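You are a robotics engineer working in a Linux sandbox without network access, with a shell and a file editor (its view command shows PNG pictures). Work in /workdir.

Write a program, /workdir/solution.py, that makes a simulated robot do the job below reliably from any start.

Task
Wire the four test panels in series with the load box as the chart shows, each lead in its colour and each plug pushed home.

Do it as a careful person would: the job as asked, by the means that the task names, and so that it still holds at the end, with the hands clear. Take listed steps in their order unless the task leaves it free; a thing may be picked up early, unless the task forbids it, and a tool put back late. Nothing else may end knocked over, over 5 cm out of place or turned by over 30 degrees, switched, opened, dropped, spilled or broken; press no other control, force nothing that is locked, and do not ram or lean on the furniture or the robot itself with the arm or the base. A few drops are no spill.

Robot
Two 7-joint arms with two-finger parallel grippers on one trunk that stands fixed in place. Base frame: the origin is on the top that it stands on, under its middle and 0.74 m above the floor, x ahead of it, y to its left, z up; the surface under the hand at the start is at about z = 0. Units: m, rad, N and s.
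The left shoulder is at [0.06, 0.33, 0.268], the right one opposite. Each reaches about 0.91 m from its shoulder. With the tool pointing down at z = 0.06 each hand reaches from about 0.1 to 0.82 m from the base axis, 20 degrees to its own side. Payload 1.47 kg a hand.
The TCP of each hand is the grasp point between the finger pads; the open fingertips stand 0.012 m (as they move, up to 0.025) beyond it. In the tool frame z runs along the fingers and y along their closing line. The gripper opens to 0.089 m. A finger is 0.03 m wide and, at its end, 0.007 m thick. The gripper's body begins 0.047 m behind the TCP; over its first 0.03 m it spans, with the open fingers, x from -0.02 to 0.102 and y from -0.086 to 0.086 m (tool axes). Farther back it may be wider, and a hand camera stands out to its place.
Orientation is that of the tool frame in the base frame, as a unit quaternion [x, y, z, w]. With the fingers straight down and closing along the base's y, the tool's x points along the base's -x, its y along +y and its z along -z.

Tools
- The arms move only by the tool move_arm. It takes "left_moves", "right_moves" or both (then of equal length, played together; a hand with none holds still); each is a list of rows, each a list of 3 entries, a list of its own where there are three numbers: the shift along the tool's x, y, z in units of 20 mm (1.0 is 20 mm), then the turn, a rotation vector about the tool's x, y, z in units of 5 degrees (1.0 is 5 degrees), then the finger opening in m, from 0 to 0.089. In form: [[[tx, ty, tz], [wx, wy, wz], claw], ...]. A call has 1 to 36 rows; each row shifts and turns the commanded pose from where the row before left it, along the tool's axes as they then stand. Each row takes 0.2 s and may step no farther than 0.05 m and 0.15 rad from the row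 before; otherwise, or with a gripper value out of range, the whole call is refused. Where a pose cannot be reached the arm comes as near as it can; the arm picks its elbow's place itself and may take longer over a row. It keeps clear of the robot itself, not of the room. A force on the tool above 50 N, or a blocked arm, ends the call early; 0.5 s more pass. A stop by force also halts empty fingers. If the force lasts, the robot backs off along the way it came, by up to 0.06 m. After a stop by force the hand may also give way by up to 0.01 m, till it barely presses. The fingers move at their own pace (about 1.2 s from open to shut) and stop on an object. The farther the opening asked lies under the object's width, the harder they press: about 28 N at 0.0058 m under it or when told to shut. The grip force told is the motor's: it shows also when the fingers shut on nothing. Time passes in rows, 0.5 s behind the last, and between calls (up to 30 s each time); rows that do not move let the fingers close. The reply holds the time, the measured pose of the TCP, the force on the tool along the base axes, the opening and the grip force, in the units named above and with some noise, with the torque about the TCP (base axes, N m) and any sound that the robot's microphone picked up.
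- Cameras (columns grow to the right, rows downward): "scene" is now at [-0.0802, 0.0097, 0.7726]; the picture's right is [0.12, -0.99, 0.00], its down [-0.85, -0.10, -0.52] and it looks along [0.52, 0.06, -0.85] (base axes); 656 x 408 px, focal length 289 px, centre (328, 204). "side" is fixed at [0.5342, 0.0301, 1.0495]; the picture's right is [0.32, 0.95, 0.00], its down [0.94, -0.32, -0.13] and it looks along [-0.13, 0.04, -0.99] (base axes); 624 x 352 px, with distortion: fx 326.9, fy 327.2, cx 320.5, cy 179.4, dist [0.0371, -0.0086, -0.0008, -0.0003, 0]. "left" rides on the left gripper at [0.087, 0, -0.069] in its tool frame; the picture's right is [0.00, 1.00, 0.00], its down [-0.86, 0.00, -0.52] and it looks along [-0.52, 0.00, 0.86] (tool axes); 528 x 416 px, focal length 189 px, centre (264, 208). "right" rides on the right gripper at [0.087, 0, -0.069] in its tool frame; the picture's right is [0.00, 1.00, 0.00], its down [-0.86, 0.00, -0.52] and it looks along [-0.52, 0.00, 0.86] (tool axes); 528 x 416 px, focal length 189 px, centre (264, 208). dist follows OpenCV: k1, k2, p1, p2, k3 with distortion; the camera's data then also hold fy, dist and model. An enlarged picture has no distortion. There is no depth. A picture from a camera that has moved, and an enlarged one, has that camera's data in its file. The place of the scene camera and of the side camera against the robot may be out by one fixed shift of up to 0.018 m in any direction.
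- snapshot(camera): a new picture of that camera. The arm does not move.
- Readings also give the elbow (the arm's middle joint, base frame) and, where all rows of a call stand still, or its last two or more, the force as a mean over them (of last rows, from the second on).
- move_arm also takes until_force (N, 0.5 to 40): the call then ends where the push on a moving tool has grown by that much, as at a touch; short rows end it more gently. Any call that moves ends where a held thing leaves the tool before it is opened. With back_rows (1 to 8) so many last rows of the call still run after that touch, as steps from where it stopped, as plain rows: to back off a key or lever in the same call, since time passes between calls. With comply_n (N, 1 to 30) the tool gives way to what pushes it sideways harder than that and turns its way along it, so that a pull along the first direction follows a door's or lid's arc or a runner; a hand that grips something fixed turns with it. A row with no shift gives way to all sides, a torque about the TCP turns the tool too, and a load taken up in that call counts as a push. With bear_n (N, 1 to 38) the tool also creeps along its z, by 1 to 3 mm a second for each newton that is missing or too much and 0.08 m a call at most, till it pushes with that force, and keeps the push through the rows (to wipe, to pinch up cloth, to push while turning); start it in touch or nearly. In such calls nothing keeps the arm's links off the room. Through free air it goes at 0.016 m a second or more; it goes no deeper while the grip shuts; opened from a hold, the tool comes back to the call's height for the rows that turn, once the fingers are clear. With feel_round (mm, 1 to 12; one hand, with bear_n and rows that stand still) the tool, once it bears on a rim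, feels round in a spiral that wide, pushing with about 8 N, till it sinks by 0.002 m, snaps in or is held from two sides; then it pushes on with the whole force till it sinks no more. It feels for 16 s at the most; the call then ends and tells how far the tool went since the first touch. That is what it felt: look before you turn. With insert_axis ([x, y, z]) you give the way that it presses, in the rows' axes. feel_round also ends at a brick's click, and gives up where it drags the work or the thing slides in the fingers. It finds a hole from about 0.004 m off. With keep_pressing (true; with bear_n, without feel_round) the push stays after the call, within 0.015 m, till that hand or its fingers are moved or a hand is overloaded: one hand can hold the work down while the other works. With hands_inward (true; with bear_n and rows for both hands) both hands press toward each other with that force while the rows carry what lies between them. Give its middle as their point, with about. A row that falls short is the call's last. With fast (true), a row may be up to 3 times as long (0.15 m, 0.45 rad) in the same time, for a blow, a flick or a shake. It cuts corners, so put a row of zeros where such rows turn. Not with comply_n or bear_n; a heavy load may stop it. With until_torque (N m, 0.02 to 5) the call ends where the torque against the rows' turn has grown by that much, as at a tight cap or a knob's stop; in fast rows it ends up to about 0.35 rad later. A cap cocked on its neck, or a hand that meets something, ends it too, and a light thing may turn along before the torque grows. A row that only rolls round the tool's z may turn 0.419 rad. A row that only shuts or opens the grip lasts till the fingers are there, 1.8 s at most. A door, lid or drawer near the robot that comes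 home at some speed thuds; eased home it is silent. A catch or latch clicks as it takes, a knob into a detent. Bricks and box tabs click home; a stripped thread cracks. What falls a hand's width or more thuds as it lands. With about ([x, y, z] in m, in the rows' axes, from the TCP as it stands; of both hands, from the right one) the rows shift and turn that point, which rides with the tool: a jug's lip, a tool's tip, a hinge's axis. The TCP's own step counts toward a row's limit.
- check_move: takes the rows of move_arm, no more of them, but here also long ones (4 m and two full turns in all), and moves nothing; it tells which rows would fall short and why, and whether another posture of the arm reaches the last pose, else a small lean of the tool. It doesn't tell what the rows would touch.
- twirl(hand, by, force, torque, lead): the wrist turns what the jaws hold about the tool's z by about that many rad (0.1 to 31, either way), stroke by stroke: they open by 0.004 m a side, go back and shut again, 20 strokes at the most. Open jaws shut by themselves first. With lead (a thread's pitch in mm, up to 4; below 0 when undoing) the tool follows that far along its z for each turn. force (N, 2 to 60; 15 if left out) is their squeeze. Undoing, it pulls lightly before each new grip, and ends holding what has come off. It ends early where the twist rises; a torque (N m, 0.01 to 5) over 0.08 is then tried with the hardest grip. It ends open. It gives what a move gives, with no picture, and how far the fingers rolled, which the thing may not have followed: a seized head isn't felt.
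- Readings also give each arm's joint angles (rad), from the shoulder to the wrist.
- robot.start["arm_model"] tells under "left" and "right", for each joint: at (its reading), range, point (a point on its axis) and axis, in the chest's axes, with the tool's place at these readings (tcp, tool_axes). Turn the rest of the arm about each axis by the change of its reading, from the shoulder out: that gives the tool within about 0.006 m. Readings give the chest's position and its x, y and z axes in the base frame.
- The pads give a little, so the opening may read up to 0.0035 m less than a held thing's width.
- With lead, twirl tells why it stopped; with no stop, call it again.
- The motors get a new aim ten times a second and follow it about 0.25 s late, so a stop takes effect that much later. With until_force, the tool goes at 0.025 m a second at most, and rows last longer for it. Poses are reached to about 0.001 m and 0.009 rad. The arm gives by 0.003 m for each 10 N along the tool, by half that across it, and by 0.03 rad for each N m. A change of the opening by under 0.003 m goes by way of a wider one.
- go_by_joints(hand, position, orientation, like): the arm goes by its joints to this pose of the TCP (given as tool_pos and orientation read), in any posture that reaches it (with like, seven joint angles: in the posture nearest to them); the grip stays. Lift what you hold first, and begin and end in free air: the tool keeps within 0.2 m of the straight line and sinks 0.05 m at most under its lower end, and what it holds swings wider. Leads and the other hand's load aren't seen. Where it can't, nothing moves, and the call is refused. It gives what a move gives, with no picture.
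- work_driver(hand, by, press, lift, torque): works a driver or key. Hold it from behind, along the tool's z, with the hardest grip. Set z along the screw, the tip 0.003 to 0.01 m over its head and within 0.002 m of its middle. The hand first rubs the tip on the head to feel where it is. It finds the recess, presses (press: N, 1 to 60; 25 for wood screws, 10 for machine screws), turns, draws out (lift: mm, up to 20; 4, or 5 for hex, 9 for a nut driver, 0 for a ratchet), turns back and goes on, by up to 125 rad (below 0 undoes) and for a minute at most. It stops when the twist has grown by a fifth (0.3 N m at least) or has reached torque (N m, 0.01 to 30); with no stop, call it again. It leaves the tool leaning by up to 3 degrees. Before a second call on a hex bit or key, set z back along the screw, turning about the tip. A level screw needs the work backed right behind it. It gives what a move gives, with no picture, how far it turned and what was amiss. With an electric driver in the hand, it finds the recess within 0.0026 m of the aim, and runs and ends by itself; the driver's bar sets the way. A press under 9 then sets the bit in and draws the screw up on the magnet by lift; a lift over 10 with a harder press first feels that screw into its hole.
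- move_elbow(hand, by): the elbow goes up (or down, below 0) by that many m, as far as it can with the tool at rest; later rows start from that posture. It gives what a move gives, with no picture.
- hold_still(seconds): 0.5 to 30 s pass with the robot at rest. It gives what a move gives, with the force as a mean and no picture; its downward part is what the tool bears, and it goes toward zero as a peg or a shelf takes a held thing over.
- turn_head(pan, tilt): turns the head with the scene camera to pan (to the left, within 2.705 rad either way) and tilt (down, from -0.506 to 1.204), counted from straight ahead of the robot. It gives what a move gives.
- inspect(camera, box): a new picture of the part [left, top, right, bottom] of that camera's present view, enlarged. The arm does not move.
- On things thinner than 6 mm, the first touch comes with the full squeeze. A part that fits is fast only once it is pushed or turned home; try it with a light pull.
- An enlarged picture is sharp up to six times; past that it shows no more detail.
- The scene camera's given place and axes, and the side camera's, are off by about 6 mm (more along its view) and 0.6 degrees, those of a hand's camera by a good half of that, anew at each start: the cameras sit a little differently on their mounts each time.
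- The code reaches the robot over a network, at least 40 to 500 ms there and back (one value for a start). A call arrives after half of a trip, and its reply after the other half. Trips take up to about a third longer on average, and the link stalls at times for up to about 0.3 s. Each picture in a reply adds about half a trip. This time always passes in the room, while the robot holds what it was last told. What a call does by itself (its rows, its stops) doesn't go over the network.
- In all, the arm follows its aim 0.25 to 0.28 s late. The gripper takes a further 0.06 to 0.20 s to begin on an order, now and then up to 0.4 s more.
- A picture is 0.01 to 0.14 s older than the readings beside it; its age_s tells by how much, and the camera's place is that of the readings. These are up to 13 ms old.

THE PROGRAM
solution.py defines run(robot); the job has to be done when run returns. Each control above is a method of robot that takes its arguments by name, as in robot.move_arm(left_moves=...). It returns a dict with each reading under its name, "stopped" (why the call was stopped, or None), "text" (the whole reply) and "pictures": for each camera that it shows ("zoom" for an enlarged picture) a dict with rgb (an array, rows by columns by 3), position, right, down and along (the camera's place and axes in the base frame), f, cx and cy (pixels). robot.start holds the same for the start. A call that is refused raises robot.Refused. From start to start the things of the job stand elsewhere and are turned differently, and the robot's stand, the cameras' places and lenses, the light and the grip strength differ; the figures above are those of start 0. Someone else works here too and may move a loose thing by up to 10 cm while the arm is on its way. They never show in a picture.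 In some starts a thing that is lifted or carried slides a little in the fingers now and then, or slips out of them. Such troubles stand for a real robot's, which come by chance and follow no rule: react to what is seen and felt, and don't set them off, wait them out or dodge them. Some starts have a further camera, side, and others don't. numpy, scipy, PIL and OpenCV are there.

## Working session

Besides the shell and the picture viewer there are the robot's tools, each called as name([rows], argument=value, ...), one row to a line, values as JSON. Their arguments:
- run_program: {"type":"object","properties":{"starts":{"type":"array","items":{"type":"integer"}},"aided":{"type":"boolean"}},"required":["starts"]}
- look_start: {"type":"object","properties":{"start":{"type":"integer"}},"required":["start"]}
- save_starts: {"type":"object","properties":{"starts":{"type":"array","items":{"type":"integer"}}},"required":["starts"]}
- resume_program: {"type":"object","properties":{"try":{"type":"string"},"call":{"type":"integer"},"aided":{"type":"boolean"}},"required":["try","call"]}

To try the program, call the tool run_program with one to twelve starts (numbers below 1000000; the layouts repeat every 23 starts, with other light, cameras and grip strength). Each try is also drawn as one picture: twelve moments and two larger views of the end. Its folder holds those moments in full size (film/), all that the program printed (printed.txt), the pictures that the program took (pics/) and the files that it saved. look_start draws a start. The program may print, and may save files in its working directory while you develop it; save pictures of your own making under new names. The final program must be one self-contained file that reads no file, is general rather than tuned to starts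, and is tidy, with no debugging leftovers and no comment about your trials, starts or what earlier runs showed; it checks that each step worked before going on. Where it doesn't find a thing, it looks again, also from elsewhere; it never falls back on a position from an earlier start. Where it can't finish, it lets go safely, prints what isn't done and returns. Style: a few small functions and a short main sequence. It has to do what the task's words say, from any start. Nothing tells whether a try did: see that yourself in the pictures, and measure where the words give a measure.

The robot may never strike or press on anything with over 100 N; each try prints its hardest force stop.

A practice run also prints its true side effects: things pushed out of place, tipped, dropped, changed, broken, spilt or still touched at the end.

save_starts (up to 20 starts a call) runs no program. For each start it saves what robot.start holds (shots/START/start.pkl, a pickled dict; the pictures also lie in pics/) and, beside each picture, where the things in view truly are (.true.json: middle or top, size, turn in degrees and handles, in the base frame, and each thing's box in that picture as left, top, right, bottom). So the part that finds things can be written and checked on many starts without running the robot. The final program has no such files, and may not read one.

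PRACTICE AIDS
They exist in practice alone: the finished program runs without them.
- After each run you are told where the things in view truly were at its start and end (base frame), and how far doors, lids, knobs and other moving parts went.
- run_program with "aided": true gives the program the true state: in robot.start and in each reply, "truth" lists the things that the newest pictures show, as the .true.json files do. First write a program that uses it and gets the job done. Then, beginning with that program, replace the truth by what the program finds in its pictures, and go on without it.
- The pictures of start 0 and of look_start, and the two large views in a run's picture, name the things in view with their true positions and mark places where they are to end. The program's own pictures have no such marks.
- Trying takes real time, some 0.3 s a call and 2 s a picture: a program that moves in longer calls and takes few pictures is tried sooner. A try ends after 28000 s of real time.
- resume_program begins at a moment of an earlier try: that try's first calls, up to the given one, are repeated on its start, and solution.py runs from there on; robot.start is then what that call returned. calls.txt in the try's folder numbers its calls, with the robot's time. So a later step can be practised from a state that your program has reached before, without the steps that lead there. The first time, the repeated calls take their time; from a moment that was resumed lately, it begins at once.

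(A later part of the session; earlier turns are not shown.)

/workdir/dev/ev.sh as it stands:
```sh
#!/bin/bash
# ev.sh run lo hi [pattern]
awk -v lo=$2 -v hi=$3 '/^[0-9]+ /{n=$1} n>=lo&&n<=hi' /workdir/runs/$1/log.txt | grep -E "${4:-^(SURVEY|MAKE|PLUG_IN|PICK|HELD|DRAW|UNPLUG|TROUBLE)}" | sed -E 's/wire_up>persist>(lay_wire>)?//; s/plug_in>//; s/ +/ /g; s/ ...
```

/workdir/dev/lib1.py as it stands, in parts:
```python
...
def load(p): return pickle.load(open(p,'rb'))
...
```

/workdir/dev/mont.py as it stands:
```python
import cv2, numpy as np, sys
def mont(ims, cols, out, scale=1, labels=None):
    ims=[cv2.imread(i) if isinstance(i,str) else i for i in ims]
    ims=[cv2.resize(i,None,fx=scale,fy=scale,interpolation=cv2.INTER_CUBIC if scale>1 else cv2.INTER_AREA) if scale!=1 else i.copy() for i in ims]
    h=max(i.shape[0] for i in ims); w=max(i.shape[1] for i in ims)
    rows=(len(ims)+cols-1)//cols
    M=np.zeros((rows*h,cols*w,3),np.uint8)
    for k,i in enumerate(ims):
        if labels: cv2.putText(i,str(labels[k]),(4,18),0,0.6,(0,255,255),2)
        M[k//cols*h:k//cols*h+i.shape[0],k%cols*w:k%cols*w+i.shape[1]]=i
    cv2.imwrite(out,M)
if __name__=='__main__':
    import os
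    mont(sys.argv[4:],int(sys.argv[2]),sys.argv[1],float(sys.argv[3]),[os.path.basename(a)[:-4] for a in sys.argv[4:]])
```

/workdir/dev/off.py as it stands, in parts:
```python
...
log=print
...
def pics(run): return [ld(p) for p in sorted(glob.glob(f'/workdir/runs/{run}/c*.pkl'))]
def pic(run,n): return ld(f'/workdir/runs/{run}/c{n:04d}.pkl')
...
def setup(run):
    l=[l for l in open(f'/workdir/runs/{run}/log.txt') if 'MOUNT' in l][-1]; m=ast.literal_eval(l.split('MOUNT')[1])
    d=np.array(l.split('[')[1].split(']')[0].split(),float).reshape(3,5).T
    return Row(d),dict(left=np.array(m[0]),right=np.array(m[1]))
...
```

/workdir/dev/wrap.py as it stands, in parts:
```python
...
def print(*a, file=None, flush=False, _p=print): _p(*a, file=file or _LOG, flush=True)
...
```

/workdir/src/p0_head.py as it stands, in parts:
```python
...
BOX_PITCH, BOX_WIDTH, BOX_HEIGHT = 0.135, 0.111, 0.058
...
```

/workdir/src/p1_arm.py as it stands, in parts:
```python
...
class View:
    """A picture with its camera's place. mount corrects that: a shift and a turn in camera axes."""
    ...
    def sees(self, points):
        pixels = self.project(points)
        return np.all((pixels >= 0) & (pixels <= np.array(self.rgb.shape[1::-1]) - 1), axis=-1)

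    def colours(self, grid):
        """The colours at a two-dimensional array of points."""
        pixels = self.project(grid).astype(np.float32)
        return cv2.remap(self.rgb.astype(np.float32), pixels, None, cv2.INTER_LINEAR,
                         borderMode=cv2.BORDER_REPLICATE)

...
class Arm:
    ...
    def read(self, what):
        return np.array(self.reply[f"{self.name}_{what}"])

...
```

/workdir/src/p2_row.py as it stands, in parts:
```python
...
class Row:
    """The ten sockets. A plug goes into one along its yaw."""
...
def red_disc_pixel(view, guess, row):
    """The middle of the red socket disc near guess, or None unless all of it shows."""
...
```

```bash
cd /workdir && python3 dev/sum.py 017; cut -c1-220 runs/017_start131/log.txt | head -45; grep -E "^HOME|touch depth|final depth|snap|pop|Not done|All five" runs/017_start129/log.txt | sed -E 's/wire_up>persist>//' | grep -v snapshot | cut -c1-190
```

```text
116 ends: calls 345 real 1150 cpu 147 F21 ey0.47 out (-0.7, 0.5) MAKE WAY [36, 50]
118 ends: calls 341 real 1161 cpu 134 F21 ey0.48 out (-0.5, 0.1) 
119 ends: calls 348 real 1205 cpu 145 F21 ey0.47 out (-0.8, 0.6) MAKE WAY [36, 50]
121 ends: calls 338 real 1116 cpu 140 F21 ey0.40 out (-0.4, 0.2) DRAW OUT [256]
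123 ends: calls 351 real 1061 cpu 137 F22 ey0.43 out (-0.4, 0.2) MAKE WAY [36]
129 ends: calls 375 real 1158 cpu 149 F23 ey0.42 out (-1.0, 6.3) MAKE WAY [32, 47]; REPUSH [147]
131 ends: calls 30 real 52 cpu 4 F2 ey0.53 out  FATAL the sockets were not seen clearly [29]; CRASH Traceback (most recent call last): [30]
133 ends: calls 339 real 1170 cpu 139 F22 ey0.44 out (-0.5, 0.4) 
134 ends: calls 368 real 1242 cpu 160 F22 ey0.40 out (-0.7, 0.2) MAKE WAY [36, 49]; there is no room to grip a blue plug [71, 76]
135 ends: calls 348 real 1123 cpu 140 F21 ey0.43 out (-0.3, 0.2) MAKE WAY [36]
137 ends: calls 349 real 1181 cpu 152 F22 ey0.43 out (-0.6, 0.3) the fingers met something on their way t [163]; DRAW OUT [167]
153 ends: calls 390 real 1310 cpu 172 F21 ey0.53 out (-0.7, 0.2) MAKE WAY [32, 46, 63, 66]; no arm gets there [63, 66]; DRAW OUT [213, 309]; a lead got caught or slipped out while i [302]
1 __init__>set_claw>rest L t=1.6 [0.3851, 0.2569, 0.3069] yaw -179.9 F [-0.2, -0.3, 0.4] w 0.0251 ey 0.5301  
2 __init__>set_claw>rest R t=3.4 [0.4501, -0.1073, 0.2826] yaw 180.0 F [-0.6, 0.5, -0.4] w 0.0252 ey -0.3184  
3 wire_up>clear_hands>park>swing L t=6.8 [0.3398, 0.3298, 0.5003] yaw 0.2 F [-0.2, -0.5, 0.2] w 0.0251 ey 0.3286  
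4 wire_up>clear_hands>park>swing R t=10.5 [0.3399, -0.3305, 0.4999] yaw 0.1 F [0.2, 0.0, 0.3] w 0.0252 ey -0.3304  
5 wire_up>spot_row R t=11.7 [0.34, -0.3303, 0.4998] yaw 0.2 F [-0.4, -0.6, -0.7] w 0.0252 ey -0.3281  
6 wire_up>spot_row snapshot {'camera': 'scene'}
7 wire_up>spot_row inspect {'camera': 'scene', 'box': [135, 140, 520, 379]}
row 0.8434057 [0.488 0.072 0.034]
8 wire_up>measure_row>swing_camera>swing L t=15.1 [0.3279, 0.2652, 0.2109] yaw 90.2 F [-0.2, 0.1, 0.3] w 0.0251 ey 0.3648  
9 wire_up>measure_row>look snapshot {'camera': 'left'}
10 wire_up>measure_row>swing_camera>swing L t=16.5 [0.3881, 0.1551, 0.1509] yaw 90.1 F [-0.4, -0.1, 0.8] w 0.0251 ey 0.3361  
11 wire_up>measure_row>look snapshot {'camera': 'left'}
12 wire_up>measure_row>swing_camera>swing L t=18.2 [0.3463, 0.0722, 0.1534] yaw -0.1 F [-0.2, -0.3, 0.6] w 0.0251 ey 0.3357  
13 wire_up>measure_row>look snapshot {'camera': 'left'}
14 wire_up>measure_row>swing_camera>swing L t=22.8 [0.3784, 0.1433, 0.1468] yaw -90.0 F [-0.2, 0.2, -0.3] w 0.0251 ey 0.3845  
15 wire_up>measure_row>look snapshot {'camera': 'left'}
16 wire_up>measure_row>swing_camera>swing L t=24.5 [0.3281, 0.1396, 0.2108] yaw -90.2 F [-0.7, 0.3, 0.4] w 0.0251 ey 0.3813  
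17 wire_up>measure_row>look snapshot {'camera': 'left'}
18 wire_up>measure_row>park>swing L t=26.4 [0.3398, 0.3305, 0.5002] yaw 0.0 F [0.3, 0.0, 0.4] w 0.0251 ey 0.3313  
19 wire_up>measure_row>swing_camera>swing R t=29.7 [0.3279, -0.1212, 0.2109] yaw -89.8 F [0.7, 0.6, -1.4] w 0.0252 ey -0.3745  
20 wire_up>measure_row>look snapshot {'camera': 'right'}
21 wire_up>measure_row>swing_camera>swing R t=31.9 [0.3879, -0.0116, 0.1516] yaw -89.8 F [-0.7, -0.1, -0.1] w 0.0252 ey -0.286  
22 wire_up>measure_row>look snapshot {'camera': 'right'}
23 wire_up>measure_row>swing_camera>swing R t=34.8 [0.3466, 0.0721, 0.1534] yaw 0.2 F [-0.6, -0.6, -0.1] w 0.0252 ey -0.2583  
24 wire_up>measure_row>look snapshot {'camera': 'right'}
25 wire_up>measure_row>swing_camera>swing R t=39.4 [0.3783, 0.0012, 0.1469] yaw 89.8 F [0.0, -0.3, 0.4] w 0.0252 ey -0.3128  
26 wire_up>measure_row>look snapshot {'camera': 'right'}
27 wire_up>measure_row>swing_camera>swing R t=41.2 [0.3278, 0.0047, 0.2114] yaw 90.2 F [0.1, 0.9, -0.6] w 0.0252 ey -0.3117  
28 wire_up>measure_row>look snapshot {'camera': 'right'}
29 wire_up>measure_row>park>swing R t=43.1 [0.34, -0.3303, 0.4998] yaw -0.1 F [-1.0, -0.2, 0.3] w 0.0252 ey -0.3326  
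Giving up: the sockets were not seen clearly.
TROUBLE FATAL the sockets were not seen clearly
Not done: the blue lead between sockets 2 and 3 from the left.
Not done: the blue lead between sockets 8 and 9 from the left.
Not done: the blue lead between sockets 4 and 7 from the left.
Not done: the red lead between sockets 1 and 5 from the left.
Not done: the black lead between sockets 6 and 10 from the left.
30 log_end snapshot {'camera': 'scene'}
TROUBLE CRASH Traceback (most recent call last):
  File "solution.py", line 1079, in run
    try: _run(SPY)
         ~~~~^^^^^
  File "solution.py", line 1034, in run
    log_end(bench)  #D
    ~~~~~~~^^^^^^^
   touch depth 6.0 [ 6.0117  0.0872 -0.5353]
89 lay_wire>plug_in>insert_plug>push_home>rest L t=159.7 [0.4505, 0.2392, 0.0532] yaw -0.5 F [-17.5, 1.5, 8.5] w 0.0133 ey 0.3122 {'bear_n': 18} ['heard: snap']
   final depth 13.8 [13.819  -0.0973 -1.2761]
   touch depth 3.1 [ 3.0801 -0.4932 -0.4797]
111 lay_wire>plug_in>insert_plug>push_home>rest L t=199.1 [0.4504, 0.1623, 0.0565] yaw -0.3 F [-18.4, -0.6, 6.1] w 0.013 ey 0.2878 {'bear_n': 18} ['heard: snap']
   final depth 14.1 [14.069  -0.3294 -0.9602]
   touch depth 5.4 [ 5.4102  0.3166 -1.5778]
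   final depth 9.7 [ 9.6779  0.3524 -1.7934]
HOME 141 7 body 0.088 out 6.3
   touch depth 7.2 [7.2097 0.2655 0.4611]
169 lay_wire>plug_in>insert_plug>push_home>rest R t=302.4 [0.4501, -0.2427, 0.0542] yaw -0.0 F [-15.8, -1.1, 7.0] w 0.0131 ey -0.3119 {'bear_n': 18} ['heard: snap']
   final depth 15.1 [15.0825  0.2166 -0.1756]
   touch depth 3.9 [ 3.9062 -0.3069  0.9694]
195 lay_wire>plug_in>insert_plug>push_home>rest R t=355.1 [0.4525, -0.1078, 0.0572] yaw -0.0 F [-18.9, -3.2, 10.2] w 0.0129 ey -0.2721 {'bear_n': 18} ['heard: snap']
   final depth 15.1 [15.1158 -0.2515 -0.2801]
   touch depth 4.1 [ 4.0998 -0.0118 -1.5419]
217 lay_wire>plug_in>insert_plug>push_home>rest R t=396.0 [0.4492, 0.1042, 0.054] yaw 0.3 F [-17.8, -6.0, 5.9] w 0.0129 ey -0.1797 {'bear_n': 18} ['heard: snap']
   final depth 14.2 [14.2213  0.2884 -1.6467]
   touch depth 4.7 [ 4.6619 -0.4948 -0.1276]
247 lay_wire>plug_in>insert_plug>push_home>rest L t=457.1 [0.4494, 0.027, 0.0574] yaw -0.2 F [-17.3, 1.8, 8.0] w 0.0128 ey 0.2643 {'bear_n': 18} ['heard: snap']
   final depth 13.5 [13.488  -0.9064 -0.2507]
   touch depth 2.0 [ 1.9943 -0.4608 -0.4508]
270 lay_wire>plug_in>insert_plug>rest L t=498.0 [0.4499, 0.2973, 0.054] yaw -0.1 F [-1.8, 0.8, -0.1] w 0.0125 ey 0.3212 {'bear_n': 15, 'feel_round': 5} ['the left tool went since the first t
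   final depth 13.9 [13.9045 -0.4135 -1.6396]
   touch depth 7.2 [ 7.1989 -0.1904 -0.0417]
297 lay_wire>plug_in>insert_plug>push_home>rest R t=554.8 [0.4526, -0.0307, 0.0554] yaw 0.2 F [-17.9, -4.1, 6.6] w 0.0129 ey -0.262 {'bear_n': 18} ['heard: snap']
   final depth 14.8 [14.7519  0.014  -0.5323]
   touch depth 2.6 [2.5678 0.2762 0.9536]
319 lay_wire>plug_in>insert_plug>rest R t=593.0 [0.4525, -0.3008, 0.0532] yaw -0.0 F [-0.8, 0.7, -0.5] w 0.0127 ey -0.3234 {'bear_n': 15, 'feel_round': 5} ['the right tool went since the fir
   final depth 15.0 [15.021   0.6864 -0.1941]
HOME 332 1 body 0.084 out -0.0
HOME 334 2 body 0.087 out 0.1
HOME 340 7 body 0.025 out 0.6
HOME 342 8 body 0.097 out -0.8
HOME 348 3 body 0.089 out -0.0
HOME 352 6 body 0.098 out -0.1
HOME 359 0 body 0.105 out 0.3
HOME 361 4 body 0.100 out -0.2
HOME 368 5 body 0.165 out -0.6
HOME 370 9 body 0.159 out -1.0
All five leads are in and every plug is home.
```

```bash
cd /workdir && dev/ev.sh 017_start129 118 152 '.' 210 | grep -v -E "take_picture|inspect" ; python3 - <<'E'
import sys,pickle,cv2,glob
sys.path.insert(0,'dev')
from mont import mont
d='runs/017_start129/'
I=[];N=[]
for f in sorted(glob.glob(d+'c*.pkl')):
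    n=int(f[-8:-4])
    if 119<=n<=141 or n in (340,342):
        P=pickle.load(open(f,'rb')); I.append(cv2.imdecode(P['png'],1)[...,::-1].copy()); N.append(str(n))
mont(I,3,'tmp/a.png',1.0,N)
E
```

```text
118 survey>map_table>swing_camera>swing L t=214.1 [0.3214, -0.0018, 0.4809] yaw 0.2 F [0.8, -0.2, -1.3] w 0.0252 ey 0.2984 
SURVEY 120 [1-2 c8 L380 m35] [1.36-1.33 c7 L384 m22] [1.35-1.34 c5 L384 m23] 
PLUG_IN blue [ 0.4145 -0.1192] -2 -> 7
121 pick>use>park>swing L t=223.0 [0.3396, 0.33, 0.5001] yaw -0.0 F [-0.1, 0.4, -0.1] w 0.0252 ey 0.3297 
122 pick>swing R t=225.8 [0.4098, -0.1196, 0.1498] yaw -1.7 F [0.0, -1.4, -0.3] w 0.0254 ey -0.3182 
PICK 123 score 1.37 (0.0, 0.0, 0.0) 
124 pick>grip_plug>move R t=227.9 [0.4062, -0.1174, 0.0727] yaw 0.1 F [-1.1, -0.1, -0.4] w 0.0254 ey -0.2948 
125 pick>grip_plug>settle>move R t=228.7 [0.4069, -0.1179, 0.0725] yaw 0.0 F [-1.1, -0.7, 0.0] w 0.0254 ey -0.2948 
126 pick>grip_plug>move R t=231.7 [0.4089, -0.1187, 0.0254] yaw 0.0 F [0.5, 0.1, -0.4] w 0.0254 ey -0.2705 {'until_force': 5} 
127 pick>grip_plug>set_claw>rest R t=233.0 [0.4089, -0.1184, 0.0255] yaw 0.1 F [-1.0, 0.5, 1.7] w 0.0128 ey -0.2736 
128 carry>move R t=237.8 [0.4088, -0.1686, 0.0826] yaw -0.0 F [0.4, -0.3, -1.2] w 0.0128 ey -0.3092 {'until_force': 5} 
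129 insert_plug>carry>move R t=239.2 [0.4112, -0.1529, 0.0821] yaw 0.1 F [0.0, 1.1, -0.7] w 0.0128 ey -0.3069 {'until_force': 5} 
131 insert_plug>held_pin>held_outline>move R t=240.6 [0.4243, -0.1642, 0.0825] yaw 0.0 F [0.9, 0.2, -0.2] w 0.0128 ey -0.3065 {'until_force': 5} 
HELD 132 pin [34.4 0. 21.9] pitch -12.0 level 19.0 face 20.7
133 insert_plug>move R t=242.9 [0.4238, -0.1644, 0.0486] yaw 0.0 F [0.2, 0.1, 0.2] w 0.0128 ey -0.3017 {'until_force': 5} 
134 insert_plug>settle>move R t=243.7 [0.424, -0.1658, 0.0486] yaw -0.1 F [0.1, -0.7, 0.1] w 0.0128 ey -0.3026 
135 insert_plug>move R t=246.3 [0.4357, -0.1659, 0.046] yaw -0.0 F [0.3, 0.4, -0.9] w 0.0128 ey -0.3011 {'until_force': 4} ['stopped in row 11 (right hand): the force on the tool changed by as much as was asked
 touch depth 5.4 [ 5.4102 0.3166 -1.5778]
136 insert_plug>push_home>rest R t=248.5 [0.4402, -0.1659, 0.0464] yaw 0.3 F [-17.8, 0.6, 8.2] w 0.0128 ey -0.2965 {'bear_n': 18} 
 final depth 9.7 [ 9.6779 0.3524 -1.7934]
137 let_go>set_claw>rest R t=250.1 [0.4401, -0.1659, 0.0464] yaw 0.3 F [0.3, 0.9, -0.4] w 0.0249 ey -0.2965 
138 let_go>move R t=252.4 [0.4373, -0.1655, 0.0817] yaw -0.1 F [-0.9, 0.3, -0.3] w 0.0249 ey -0.3122 {'until_force': 8} 
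139 let_go>rise>move R t=253.6 [0.4359, -0.1651, 0.1494] yaw -0.2 F [0.0, -0.1, -0.4] w 0.0249 ey -0.3313 
140 see_home>looks_home>swing R t=254.8 [0.3537, -0.1667, 0.1501] yaw -0.1 F [0.0, -0.7, 0.2] w 0.0249 ey -0.3558 
HOME 141 7 body 0.088 out 6.3
142 see_home>grip_seated>swing R t=256.8 [0.4439, -0.1666, 0.1503] yaw -0.1 F [-1.3, 0.8, -0.9] w 0.0249 ey -0.3173 
143 see_home>grip_seated>move R t=258.7 [0.4465, -0.1659, 0.082] yaw -0.1 F [-0.2, 0.5, -1.0] w 0.0249 ey -0.2995 
144 see_home>grip_seated>settle>move R t=259.5 [0.4452, -0.1656, 0.0819] yaw -0.1 F [0.0, -0.2, -0.3] w 0.0249 ey -0.2963 
145 see_home>grip_seated>move R t=261.3 [0.443, -0.1668, 0.0529] yaw 0.2 F [-0.8, 0.2, 0.1] w 0.0249 ey -0.29 {'until_force': 4} 
146 see_home>grip_seated>set_claw>rest R t=262.5 [0.443, -0.1661, 0.0533] yaw 0.5 F [-0.7, 3.0, 0.0] w 0.0127 ey -0.29 
147 see_home>push_home>rest R t=264.7 [0.4464, -0.1662, 0.0516] yaw 0.8 F [-21.9, 1.3, 8.3] w 0.0127 ey -0.2912 {'bear_n': 22} 
148 see_home>let_go>set_claw>rest R t=266.3 [0.4464, -0.1662, 0.0518] yaw 0.8 F [-0.3, 0.1, -0.3] w 0.0253 ey -0.2912 
149 see_home>let_go>move R t=268.3 [0.446, -0.1684, 0.0836] yaw 0.3 F [0.0, 0.4, -0.2] w 0.0253 ey -0.2983 {'until_force': 8} 
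150 see_home>let_go>rise>move R t=269.5 [0.4473, -0.1698, 0.1472] yaw 0.3 F [0.0, 0.2, -0.9] w 0.0253 ey -0.3165 
151 survey>map_table>swing_camera>swing R t=271.4 [0.3208, -0.002, 0.4815] yaw -0.0 F [-0.6, -0.4, 0.4] w 0.0253 ey -0.3044 
```

View /workdir/tmp/a.png

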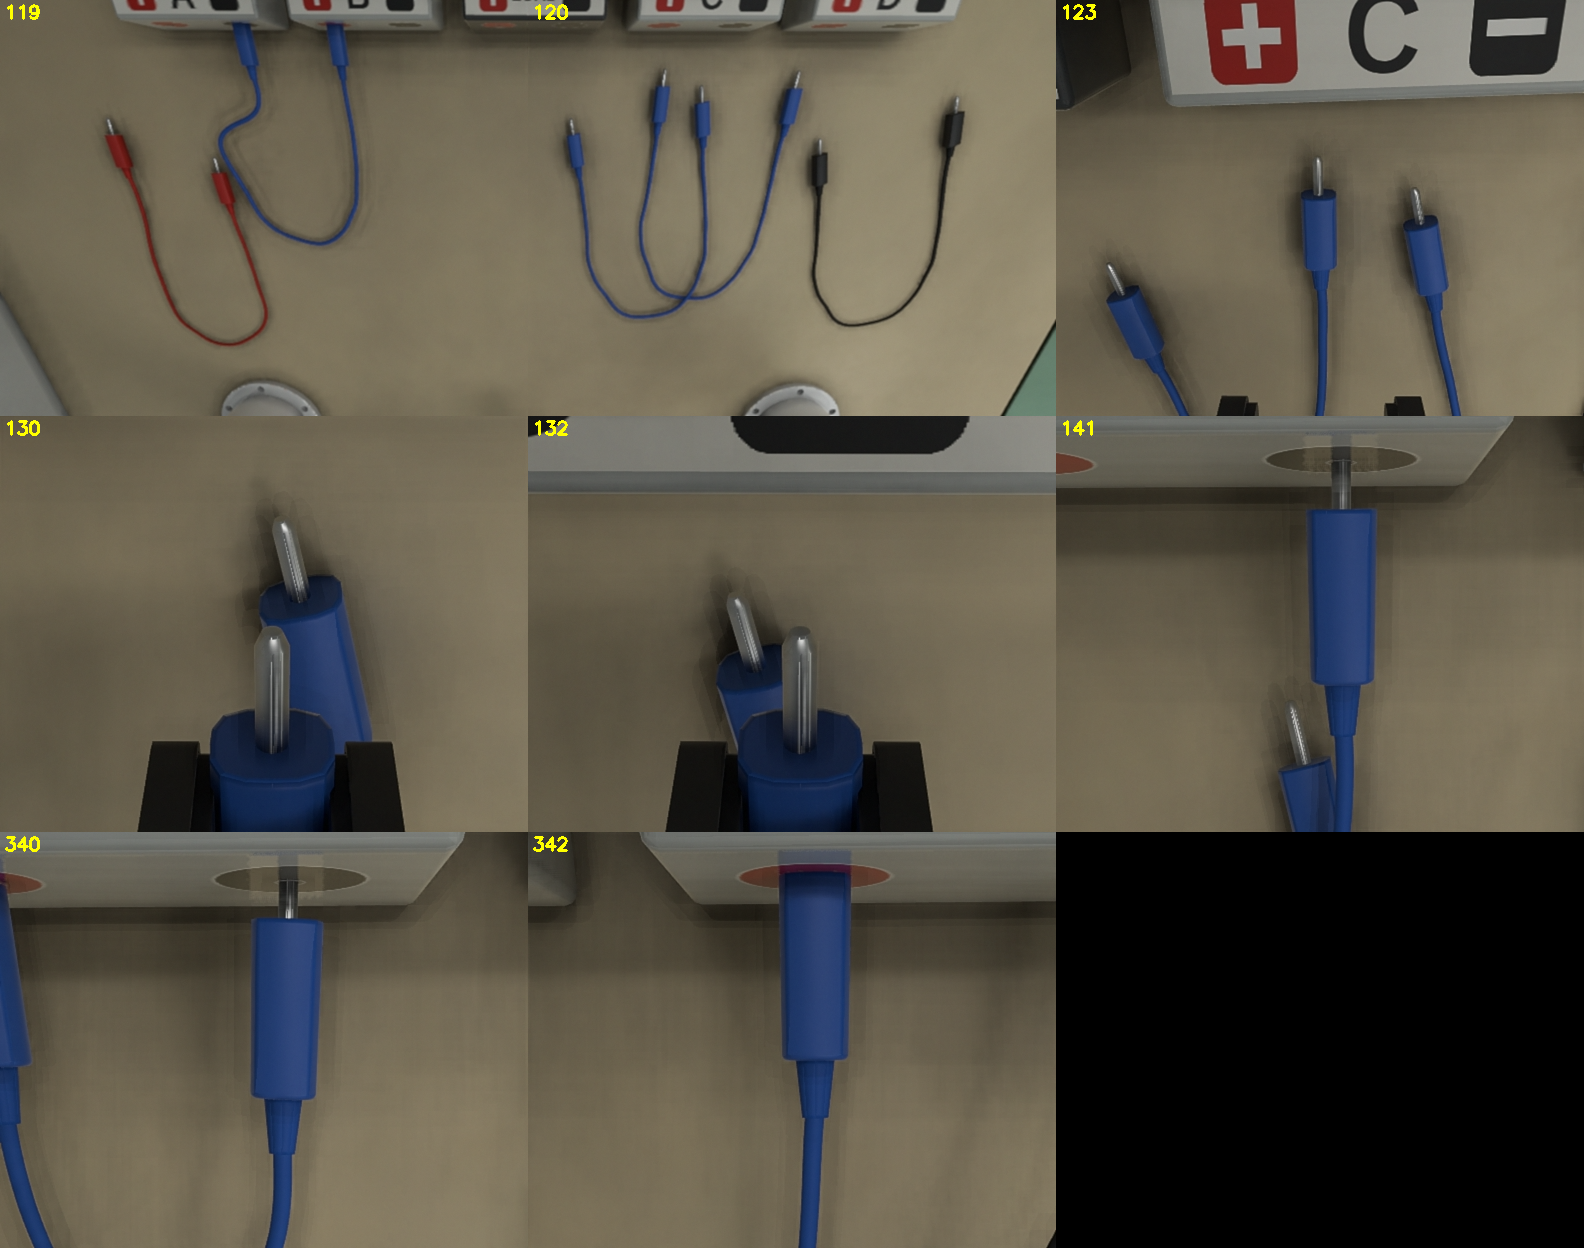

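```bash
cd /workdir && cat dev/off.py; ls dev tmp; python3 - <<'E'
import glob,re,numpy as np
R=[];P=[]
for f in glob.glob('runs/01[2467]_*/log.txt'):
    L=open(f).read().split('\n')
    for i,l in enumerate(L):
        if l.startswith('HELD'): p=float(l.split('pitch ')[1].split()[0]); n=l.split()[1]; P.append(p)
        if 'final depth' in l:
            sn=any('snap' in k.replace('snapshot','') for k in L[i-4:i]); d=float(l.split()[2]); R.append((d,sn))
            if not sn: print(f,n,d,p)
R=np.array(R); print(len(R),np.percentile(R[R[:,1]>0,0],[0,1,5,50,95,100])); print(np.percentile(P,[0,1,5,25,50,75,95,99,100]))
E
python3 - <<'E'
import sys,pickle,cv2,glob
sys.path.insert(0,'/workdir/dev')
from mont import mont
d='/workdir/runs/017_start131/'
I=[];N=[]
for f in sorted(glob.glob(d+'c*.pkl')):
    n=int(f[-8:-4])
    if 7<=n<=28:
        P=pickle.load(open(f,'rb')); I.append(cv2.resize(cv2.imdecode(P['png'],1)[...,::-1].copy(),(528,416))); N.append(str(n))
mont(I,4,'/workdir/tmp/a.png',0.8,N)
E
```

```text
import sys,glob,pickle,os; sys.path.insert(0,'/workdir/dev')
from mont import mont
for _f in sorted(glob.glob('/workdir/src/p*.py')): exec(compile(open(_f).read(),_f,'exec'))
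np.set_printoptions(precision=4,suppress=True,linewidth=200)
log=print
def ld(p):
    P=pickle.load(open(p,'rb')); P['rgb']=cv2.imdecode(P['png'],1); P['n']=int(os.path.basename(p)[1:5]); return P
def pics(run): return [ld(p) for p in sorted(glob.glob(f'/workdir/runs/{run}/c*.pkl'))]
def pic(run,n): return ld(f'/workdir/runs/{run}/c{n:04d}.pkl')
def bgr(P): return np.ascontiguousarray(P['rgb'][...,::-1])
def tplugs(P): return [(t['name'][:-5],np.array(t['centre']),t['yaw']+90,t['tilt']) for t in P['truth'] or [] if 'plug' in t['name']]
def draw(T,plugs):
    im=np.ascontiguousarray(T.rgb.astype('u1')[...,::-1])
    px=lambda p: np.round((p[...,:2]-T.corner)[...,::-1]/T.CELL).astype(np.int32)
    cols=[(0,255,0),(0,255,255),(255,0,255),(255,255,0),(255,255,255),(0,128,255)]; done=[];k=0
    for p in plugs:
        cv2.polylines(im,[px(p.point(np.array([-.014,.014,.028,.014,-.014]),np.array([.009,.009,0,-.009,-.009])))],True,(0,255,0))
        if p.cable is not None and p not in done:
            cv2.polylines(im,[px(p.cable)],False,cols[k%6]); k+=1; done.append(p.mate)
    return im[::-1,::-1]
def err(p,P):
    c=[(np.linalg.norm((t[1]-p.point(0.002))[:2]),t) for t in tplugs(P) if t[0]==p.colour]
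    if not c: return 'none'
    d,t=min(c,key=lambda a:a[0]); return f"{d*1000:.1f}mm/{np.degrees(wrap(p.yaw-np.radians(t[2]))):.0f}d"
import ast
def setup(run):
    l=[l for l in open(f'/workdir/runs/{run}/log.txt') if 'MOUNT' in l][-1]; m=ast.literal_eval(l.split('MOUNT')[1])
    d=np.array(l.split('[')[1].split(']')[0].split(),float).reshape(3,5).T
    return Row(d),dict(left=np.array(m[0]),right=np.array(m[1]))
def smap(r,n):
    row,M=setup(r); a,b=pic(r,n-1),pic(r,n)
    v=View(dict(a,rgb=np.hstack([a['rgb'],b['rgb']])),M[a['kw']['camera']]); return row,TableMap(v,row,v.origin-0.13*row.inward,np.array([.22,.48]))
dev:
build.sh
cal.py
chk_open.py
ed.py
ends.py
ev.sh
geo.py
held.py
kin.py
land.py
lay.py
lib0.py
lib1.py
m2.py
main_collect.py
mont.py
off.py
seq.py
sum.py
t1.py
top.py
wrap.py

tmp:
a.png
b.png
c.png
el.py
h2.py
held.pkl
lay.pkl
src_010
sw.py
t.py
t3.py
t4.py
runs/012_start17/log.txt 70 11.8 2.9
runs/012_start17/log.txt 160 13.2 10.6
runs/017_start129/log.txt 132 9.7 -12.0
runs/012_start18/log.txt 239 -5.3 2.9
runs/016_start136/log.txt 273 12.5 4.9
470 [ 8.1 12.8 13.3 14.5 15.5 16.6]
[-31.5   -12.261  -2.435  -0.9    -0.3     0.6     2.      4.261  14.9  ]
```

View /workdir/tmp/a.png

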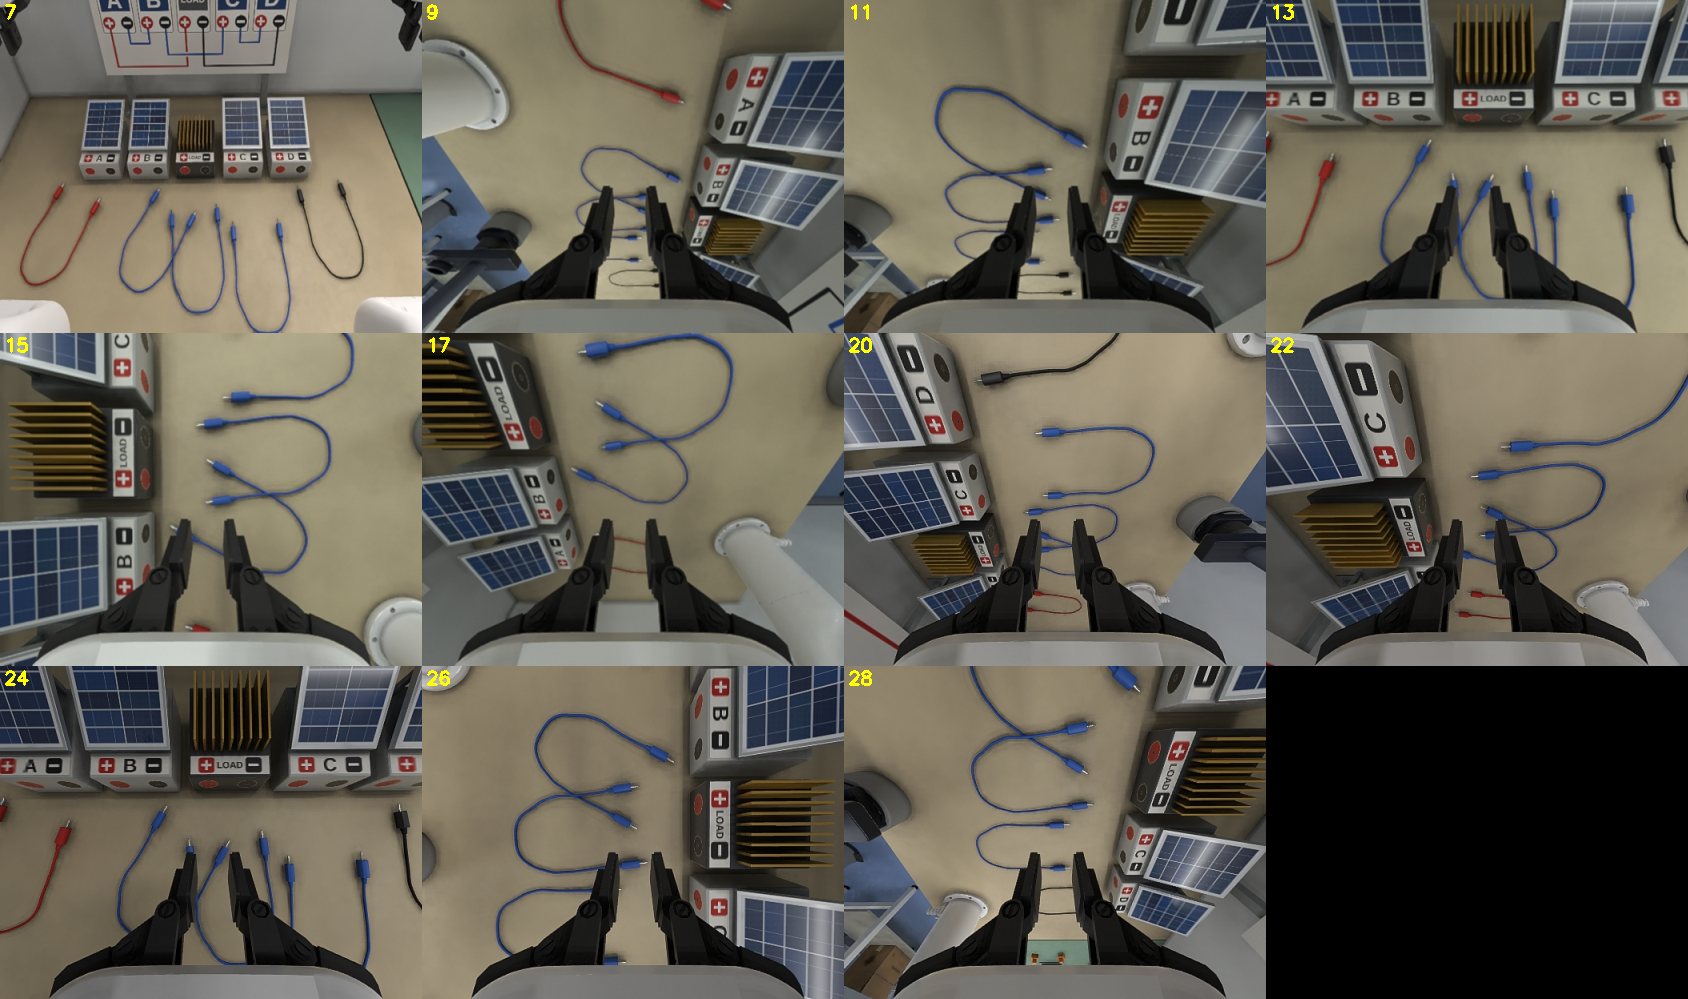

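```bash
cd /workdir && cat > tmp/c1.py <<'E'
exec(open('/workdir/dev/off.py').read())
import re
for d in sorted(glob.glob('/workdir/runs/01[2467]_*')):
    r=os.path.basename(d); L=open(d+'/log.txt').read().split('\n')
    l=[l for l in L if l.startswith('row')][-1]; g=np.array(l.split('[')[1][:-1].split(),float)
    c=[l.split()[1:4] for l in L if l.startswith('cal')]
    e=''
    if c: e=((g-setup(r)[0].sockets[4])*1000).round(0)[:2]
    print(r[4:],l.split()[1][:4],e,[(x[0],x[1][:4],x[2][:4]) for x in c])
r='017_start131'
row=Row(np.array([0.488,0.072,0.034])+np.outer(BOX_PITCH*np.arange(2,-3,-1),[0,1,0]))
for x in (0.488,0.478,0.468):
  row=Row(np.array([x,0.072,0.034])+np.outer(BOX_PITCH*np.arange(2,-3,-1),[0,1,0]))
  print(x,[(P['n'],''.join('-' if not View(P).sees(q) else 'o' if red_disc_pixel(View(P),q,row) is None else 'X' for q in row.sockets[::2])) for P in pics(r) if 9<=P['n']<=28])
E
python3 tmp/c1.py
```

```text
start0 0.84 [16.  7.] [('22', '0.92', '3.68'), ('29', '1.02', '2.93')]
start11 0.87 [3. 1.] [('29', '0.65', '2.31'), ('29', '0.74', '2.18')]
start14 0.73 [-0.  9.] [('30', '0.95', '2.80'), ('30', '0.95', '2.85')]
start15 0.91 [4. 0.] [('29', '0.72', '2.54'), ('29', '0.72', '2.54')]
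start16 0.87 [  8. -13.] [('25', '0.88', '2.49'), ('30', '0.95', '2.88')]
start17 0.95 [-6.  9.] [('29', '0.68', '1.91'), ('29', '0.69', '1.94')]
start18 0.89 [16. 16.] [('14', '0.27', '0.67'), ('28', '0.83', '2.75')]
start19 0.71 [0. 4.] [('25', '0.67', '2.64'), ('25', '0.67', '2.55')]
start20 0.88 [-12.  -7.] [('30', '0.72', '2.01'), ('31', '0.71', '2.17')]
start21 0.65 [ 4. -2.] [('29', '1.01', '3.45'), ('29', '1.00', '3.48')]
start7 0.82 [-7.  3.] [('31', '0.55', '1.38'), ('30', '0.53', '1.40')]
start9 0.75 [  8. -11.] [('25', '0.65', '2.78'), ('29', '0.75', '3.00')]
start24 0.97 [-4. -9.] [('32', '0.52', '1.31'), ('32', '0.53', '1.33')]
start26 0.79 [8. 4.] [('31', '0.79', '2.07'), ('32', '0.84', '2.61')]
start27 0.85 [8. 6.] [('29', '0.72', '2.66'), ('31', '0.77', '2.36')]
start28 0.85 [-10.   5.] [('31', '0.49', '1.29'), ('31', '0.49', '1.38')]
start29 0.86 [-12.  24.] [('22', '1.10', '4.99'), ('33', '0.93', '3.05')]
start31 0.83 [-12. -18.] [('26', '0.63', '1.88'), ('32', '0.73', '2.33')]
start33 0.88 [-6.  5.] [('32', '0.80', '2.56'), ('31', '0.80', '2.71')]
start38 0.77 [ -5. -12.] [('32', '0.83', '2.17'), ('32', '0.83', '2.18')]
start40 0.86 [ 1. -3.] [('30', '0.61', '1.87'), ('30', '0.61', '1.93')]
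start45 0.84 [  0. -19.] [('26', '0.70', '2.44'), ('32', '0.78', '2.28')]
start71 0.81 [  8. -19.] [('23', '1.07', '2.93'), ('29', '1.28', '4.10')]
start80 0.84 [12.  8.] [('24', '0.54', '1.34'), ('30', '0.66', '1.74')]
start115 0.90 [-4. -6.] [('31', '0.65', '1.92'), ('31', '0.65', '1.90')]
start117 0.90 [-0.  5.] [('31', '0.77', '2.18'), ('31', '0.77', '2.19')]
start120 0.87 [-10.   8.] [('28', '0.61', '2.24'), ('30', '0.62', '2.20')]
start122 0.84 [ 0. -9.] [('32', '0.61', '1.25'), ('32', '0.60', '1.28')]
start124 0.89 [-4.  1.] [('32', '0.79', '2.21'), ('32', '0.78', '2.19')]
start125 0.95 [  5. -19.] [('26', '0.71', '2.29'), ('29', '0.91', '2.90')]
start126 0.92 [-4. -7.] [('30', '0.77', '2.30'), ('30', '0.77', '2.30')]
start127 0.82 [0. 1.] [('31', '0.84', '2.43'), ('31', '0.83', '2.29')]
start128 0.80 [ -8. -11.] [('30', '0.83', '2.52'), ('32', '0.85', '2.75')]
start130 0.76 [ 4. -3.] [('31', '0.79', '1.94'), ('32', '0.83', '1.95')]
start132 0.94 [-2.  1.] [('28', '0.64', '1.71'), ('28', '0.65', '1.77')]
start136 0.87 [4. 3.] [('31', '0.59', '1.54'), ('31', '0.58', '1.56')]
start116 0.83 [-12.   7.] [('29', '0.81', '2.39'), ('32', '0.89', '3.23')]
start118 0.73 [-12.   4.] [('30', '0.77', '2.18'), ('32', '0.76', '1.90')]
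start119 0.72 [-3. 15.] [('33', '0.88', '2.40'), ('33', '0.89', '2.48')]
start121 0.87 [ -0. -15.] [('32', '0.99', '4.14'), ('32', '0.99', '4.13')]
start123 0.97 [-8. -8.] [('32', '0.97', '2.28'), ('32', '0.96', '2.30')]
start129 0.89 [4. 0.] [('32', '0.84', '2.32'), ('32', '0.84', '2.37')]
start131 0.84  []
start133 0.83 [-12.   6.] [('31', '0.55', '2.71'), ('32', '0.56', '2.94')]
start134 0.82 [ 0. -7.] [('32', '0.94', '3.30'), ('32', '0.93', '3.29')]
start135 0.89 [4. 5.] [('31', '0.63', '2.23'), ('31', '0.62', '2.13')]
start137 0.74 [ 3. -7.] [('31', '0.62', '2.15'), ('32', '0.61', '1.75')]
start153 0.92 [16. -2.] [('21', '0.61', '1.82'), ('30', '0.74', '2.39')]
0.488 [(9, 'XXooo'), (11, '-oooo'), (13, 'ooooo'), (15, 'ooXX-'), (17, 'oXX--'), (20, 'ooooX'), (22, 'oooo-'), (24, 'ooooo'), (26, '-oXXo'), (28, '--XXo')]
0.478 [(9, 'XXXoo'), (11, '-XXoo'), (13, 'oXoXo'), (15, 'ooXX-'), (17, 'XXX--'), (20, 'oooXX'), (22, 'oooX-'), (24, 'oXXXo'), (26, '-XXXo'), (28, '--XXX')]
0.468 [(9, 'XXXoo'), (11, '-XXoo'), (13, 'oXXXX'), (15, 'ooXX-'), (17, 'XXX--'), (20, 'oooXX'), (22, 'ooXX-'), (24, 'XXXXX'), (26, '-XXXo'), (28, '--XXX')]
```

```bash
cd /workdir && cat dev/held.py | head -60; cat > tmp/h3.py <<'E'
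exec(open('/workdir/dev/off.py').read())
import re
out=[]
for d in sorted(glob.glob('/workdir/runs/01[2467]_*')):
    r=os.path.basename(d)
    if r=='017_start131': continue
    L=open(d+'/log.txt').read().split('\n'); row,M=setup(r)
    for i,l in enumerate(L):
        if not l.startswith('HELD'): continue
        n=int(l.split()[1]); level=float(l.split('level ')[1].split()[0])/1000; pitch=float(l.split('pitch ')[1].split()[0])
        ahead, aside = np.arange(0.004, 0.05, 0.0001), np.arange(-0.009, 0.00905, 0.0001)
        grid = np.stack(np.meshgrid(ahead, aside, level, indexing="ij"), axis=-1)[:, :, 0]
        ims=[]
        for k in (n-2,n):
            P=pic(r,k); h=P['kw']['camera']; A=Rotation.from_quat(P['read'][h+'_orientation']).as_matrix()
            ims.append(View(P,M[h]).colours(np.array(P['read'][h+'_tool_pos'])+grid@A.T).round().astype('u1'))
        nx=[k for k in L[i+1:i+12] if 'depth' in k or k.startswith('TROUBLE')]
        out.append(dict(run=r,n=n,level=level,pitch=pitch,line=l,ims=ims,next=nx))
pickle.dump(out,open('/workdir/tmp/held2.pkl','wb'))
sel=[o for o in out if abs(o['pitch'])>4]
for o in sel: print(o['run'],o['line'],[x[:22] for x in o['next']])
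sel+=out[::120]
mont([np.ascontiguousarray(np.hstack(o['ims'])[::-1,:,::-1]) for o in sel],6,'/workdir/tmp/a.png',0.8,[f"{o['run'][9:]}:{o['n']} {o['pitch']}" for o in sel])
E
python3 tmp/h3.py
```

```text
exec(open('/workdir/dev/off.py').read())
import re
def cases(pat):
    out=[]
    for d in sorted(glob.glob(f'/workdir/runs/{pat}_*')):
        run=os.path.basename(d); row,M=setup(run)
        for l in open(d+'/log.txt'):
            m=re.match(r'HELD (\d+) pin \[(.*?)\] pitch (\S+) level (\S+) .*true tip \[(.*?)\] pitch (\S+)',l)
            if not m: continue
            n=int(m.group(1)); level=float(m.group(4))/1000
            ahead, aside = np.arange(0.014, 0.048, 0.0001), np.arange(-0.006, 0.00605, 0.0001)
            grid = np.stack(np.meshgrid(ahead, aside, level, indexing="ij"), axis=-1)[:, :, 0]
            R=[]
            for k in (n-2,n):
                P=pic(run,k); h=P['kw']['camera']; A=Rotation.from_quat(P['read'][h+'_orientation']).as_matrix()
                R.append(View(P,M[h]).colours(np.array(P['read'][h+'_tool_pos'])+grid@A.T))
            out.append(dict(run=run,n=n,level=level,rgb=R,tip=np.array(m.group(5).split(),float)/1000,pitch=float(m.group(6))))
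    return out
if __name__=='__main__': pickle.dump(cases(sys.argv[1]),open('/workdir/tmp/held.pkl','wb'))
012_start11 HELD 283 pin [36.3  0.  12.7] pitch 14.9 level 23.5 face 22.8 true tip [34.9 -0.2 13.1] pitch 15 ['TROUBLE the plug has s']
012_start15 HELD 311 pin [31.5  0.  21.6] pitch -5.7 level 20.2 face 17.6 true tip [32.1 -0.2 19.8] pitch -3 ['   touch depth 1.8 [ 1', '   final depth 13.7 [1']
012_start17 HELD 160 pin [35.9  0.  18.6] pitch 10.6 level 26.3 face 22.2 true tip [34.3 -0.7 19.7] pitch 9 ['   touch depth 5.8 [ 5', '   final depth 13.2 [1']
012_start18 HELD 247 pin [32.7  0.  17.2] pitch 9.2 level 23.9 face 18.9 true tip [37.4  0.2 10.5] pitch 11 ['   touch depth -5.7 [-', '   final depth 8.1 [ 8']
012_start7 HELD 189 pin [32.3  0.  21.9] pitch -6.0 level 20.4 face 18.4 true tip [32.7  0.1 21.8] pitch -6 ['   touch depth 2.3 [ 2', '   final depth 14.1 [1']
012_start9 HELD 188 pin [36.3  0.  26.1] pitch -5.2 level 24.8 face 22.4 true tip [35.8  0.3 26.6] pitch -6 ['   touch depth 4.5 [4.', '   final depth 14.4 [1']
012_start9 HELD 224 pin [35.1  0.  26.1] pitch -8.6 level 24.0 face 21.2 true tip [34.9 -0.2 26.4] pitch -10 ['   touch depth 1.8 [ 1', '   final depth 14.1 [1']
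014_start29 HELD 185 pin [33.6  0.  25.1] pitch -15.8 level 21.3 face 20.2 ['   touch depth 3.4 [ 3', '   final depth 12.8 [1']
014_start33 HELD 216 pin [31.5  0.  26.5] pitch -20.1 level 21.7 face 18.3 ['   touch depth 4.0 [ 3', '   final depth 13.9 [1']
014_start38 HELD 279 pin [32.9  0.  21.2] pitch -7.4 level 19.4 face 19.0 ['   touch depth 5.6 [ 5', '   final depth 13.7 [1']
016_start122 HELD 205 pin [32.3  0.  23.9] pitch -7.7 level 22.0 face 18.4 ['   touch depth 2.3 [ 2', '   final depth 14.2 [1']
016_start124 HELD 187 pin [33.5  0.  24.8] pitch -4.9 level 23.6 face 19.6 ['   touch depth 6.2 [ 6', '   final depth 14.1 [1']
016_start124 HELD 223 pin [33.1  0.  25.8] pitch -18.9 level 21.3 face 19.9 ['   touch depth 5.2 [ 5', '   final depth 13.2 [1']
016_start130 HELD 108 pin [29.4  0.  28.1] pitch -31.5 level 20.8 face 14.7 ['TROUBLE the plug has s']
016_start130 HELD 258 pin [34.   0.  29.2] pitch -12.9 level 26.1 face 20.4 ['   touch depth 6.1 [ 6', '   final depth 13.4 [1']
016_start136 HELD 273 pin [30.2  0.  16.6] pitch 4.9 level 20.2 face 16.2 ['   touch depth 0.7 [ 0', '   final depth 12.5 [1']
017_start129 HELD 132 pin [34.4  0.  21.9] pitch -12.0 level 19.0 face 20.7 ['   touch depth 5.4 [ 5', '   final depth 9.7 [ 9']
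017_start129 HELD 190 pin [34.   0.  19.9] pitch 6.6 level 24.7 face 20.0 ['   touch depth 3.9 [ 3', '   final depth 15.1 [1']
017_start153 HELD 236 pin [33.5  0.  21.7] pitch -5.7 level 20.3 face 19.5 ['   touch depth 5.8 [ 5', '   final depth 13.5 [1']
```

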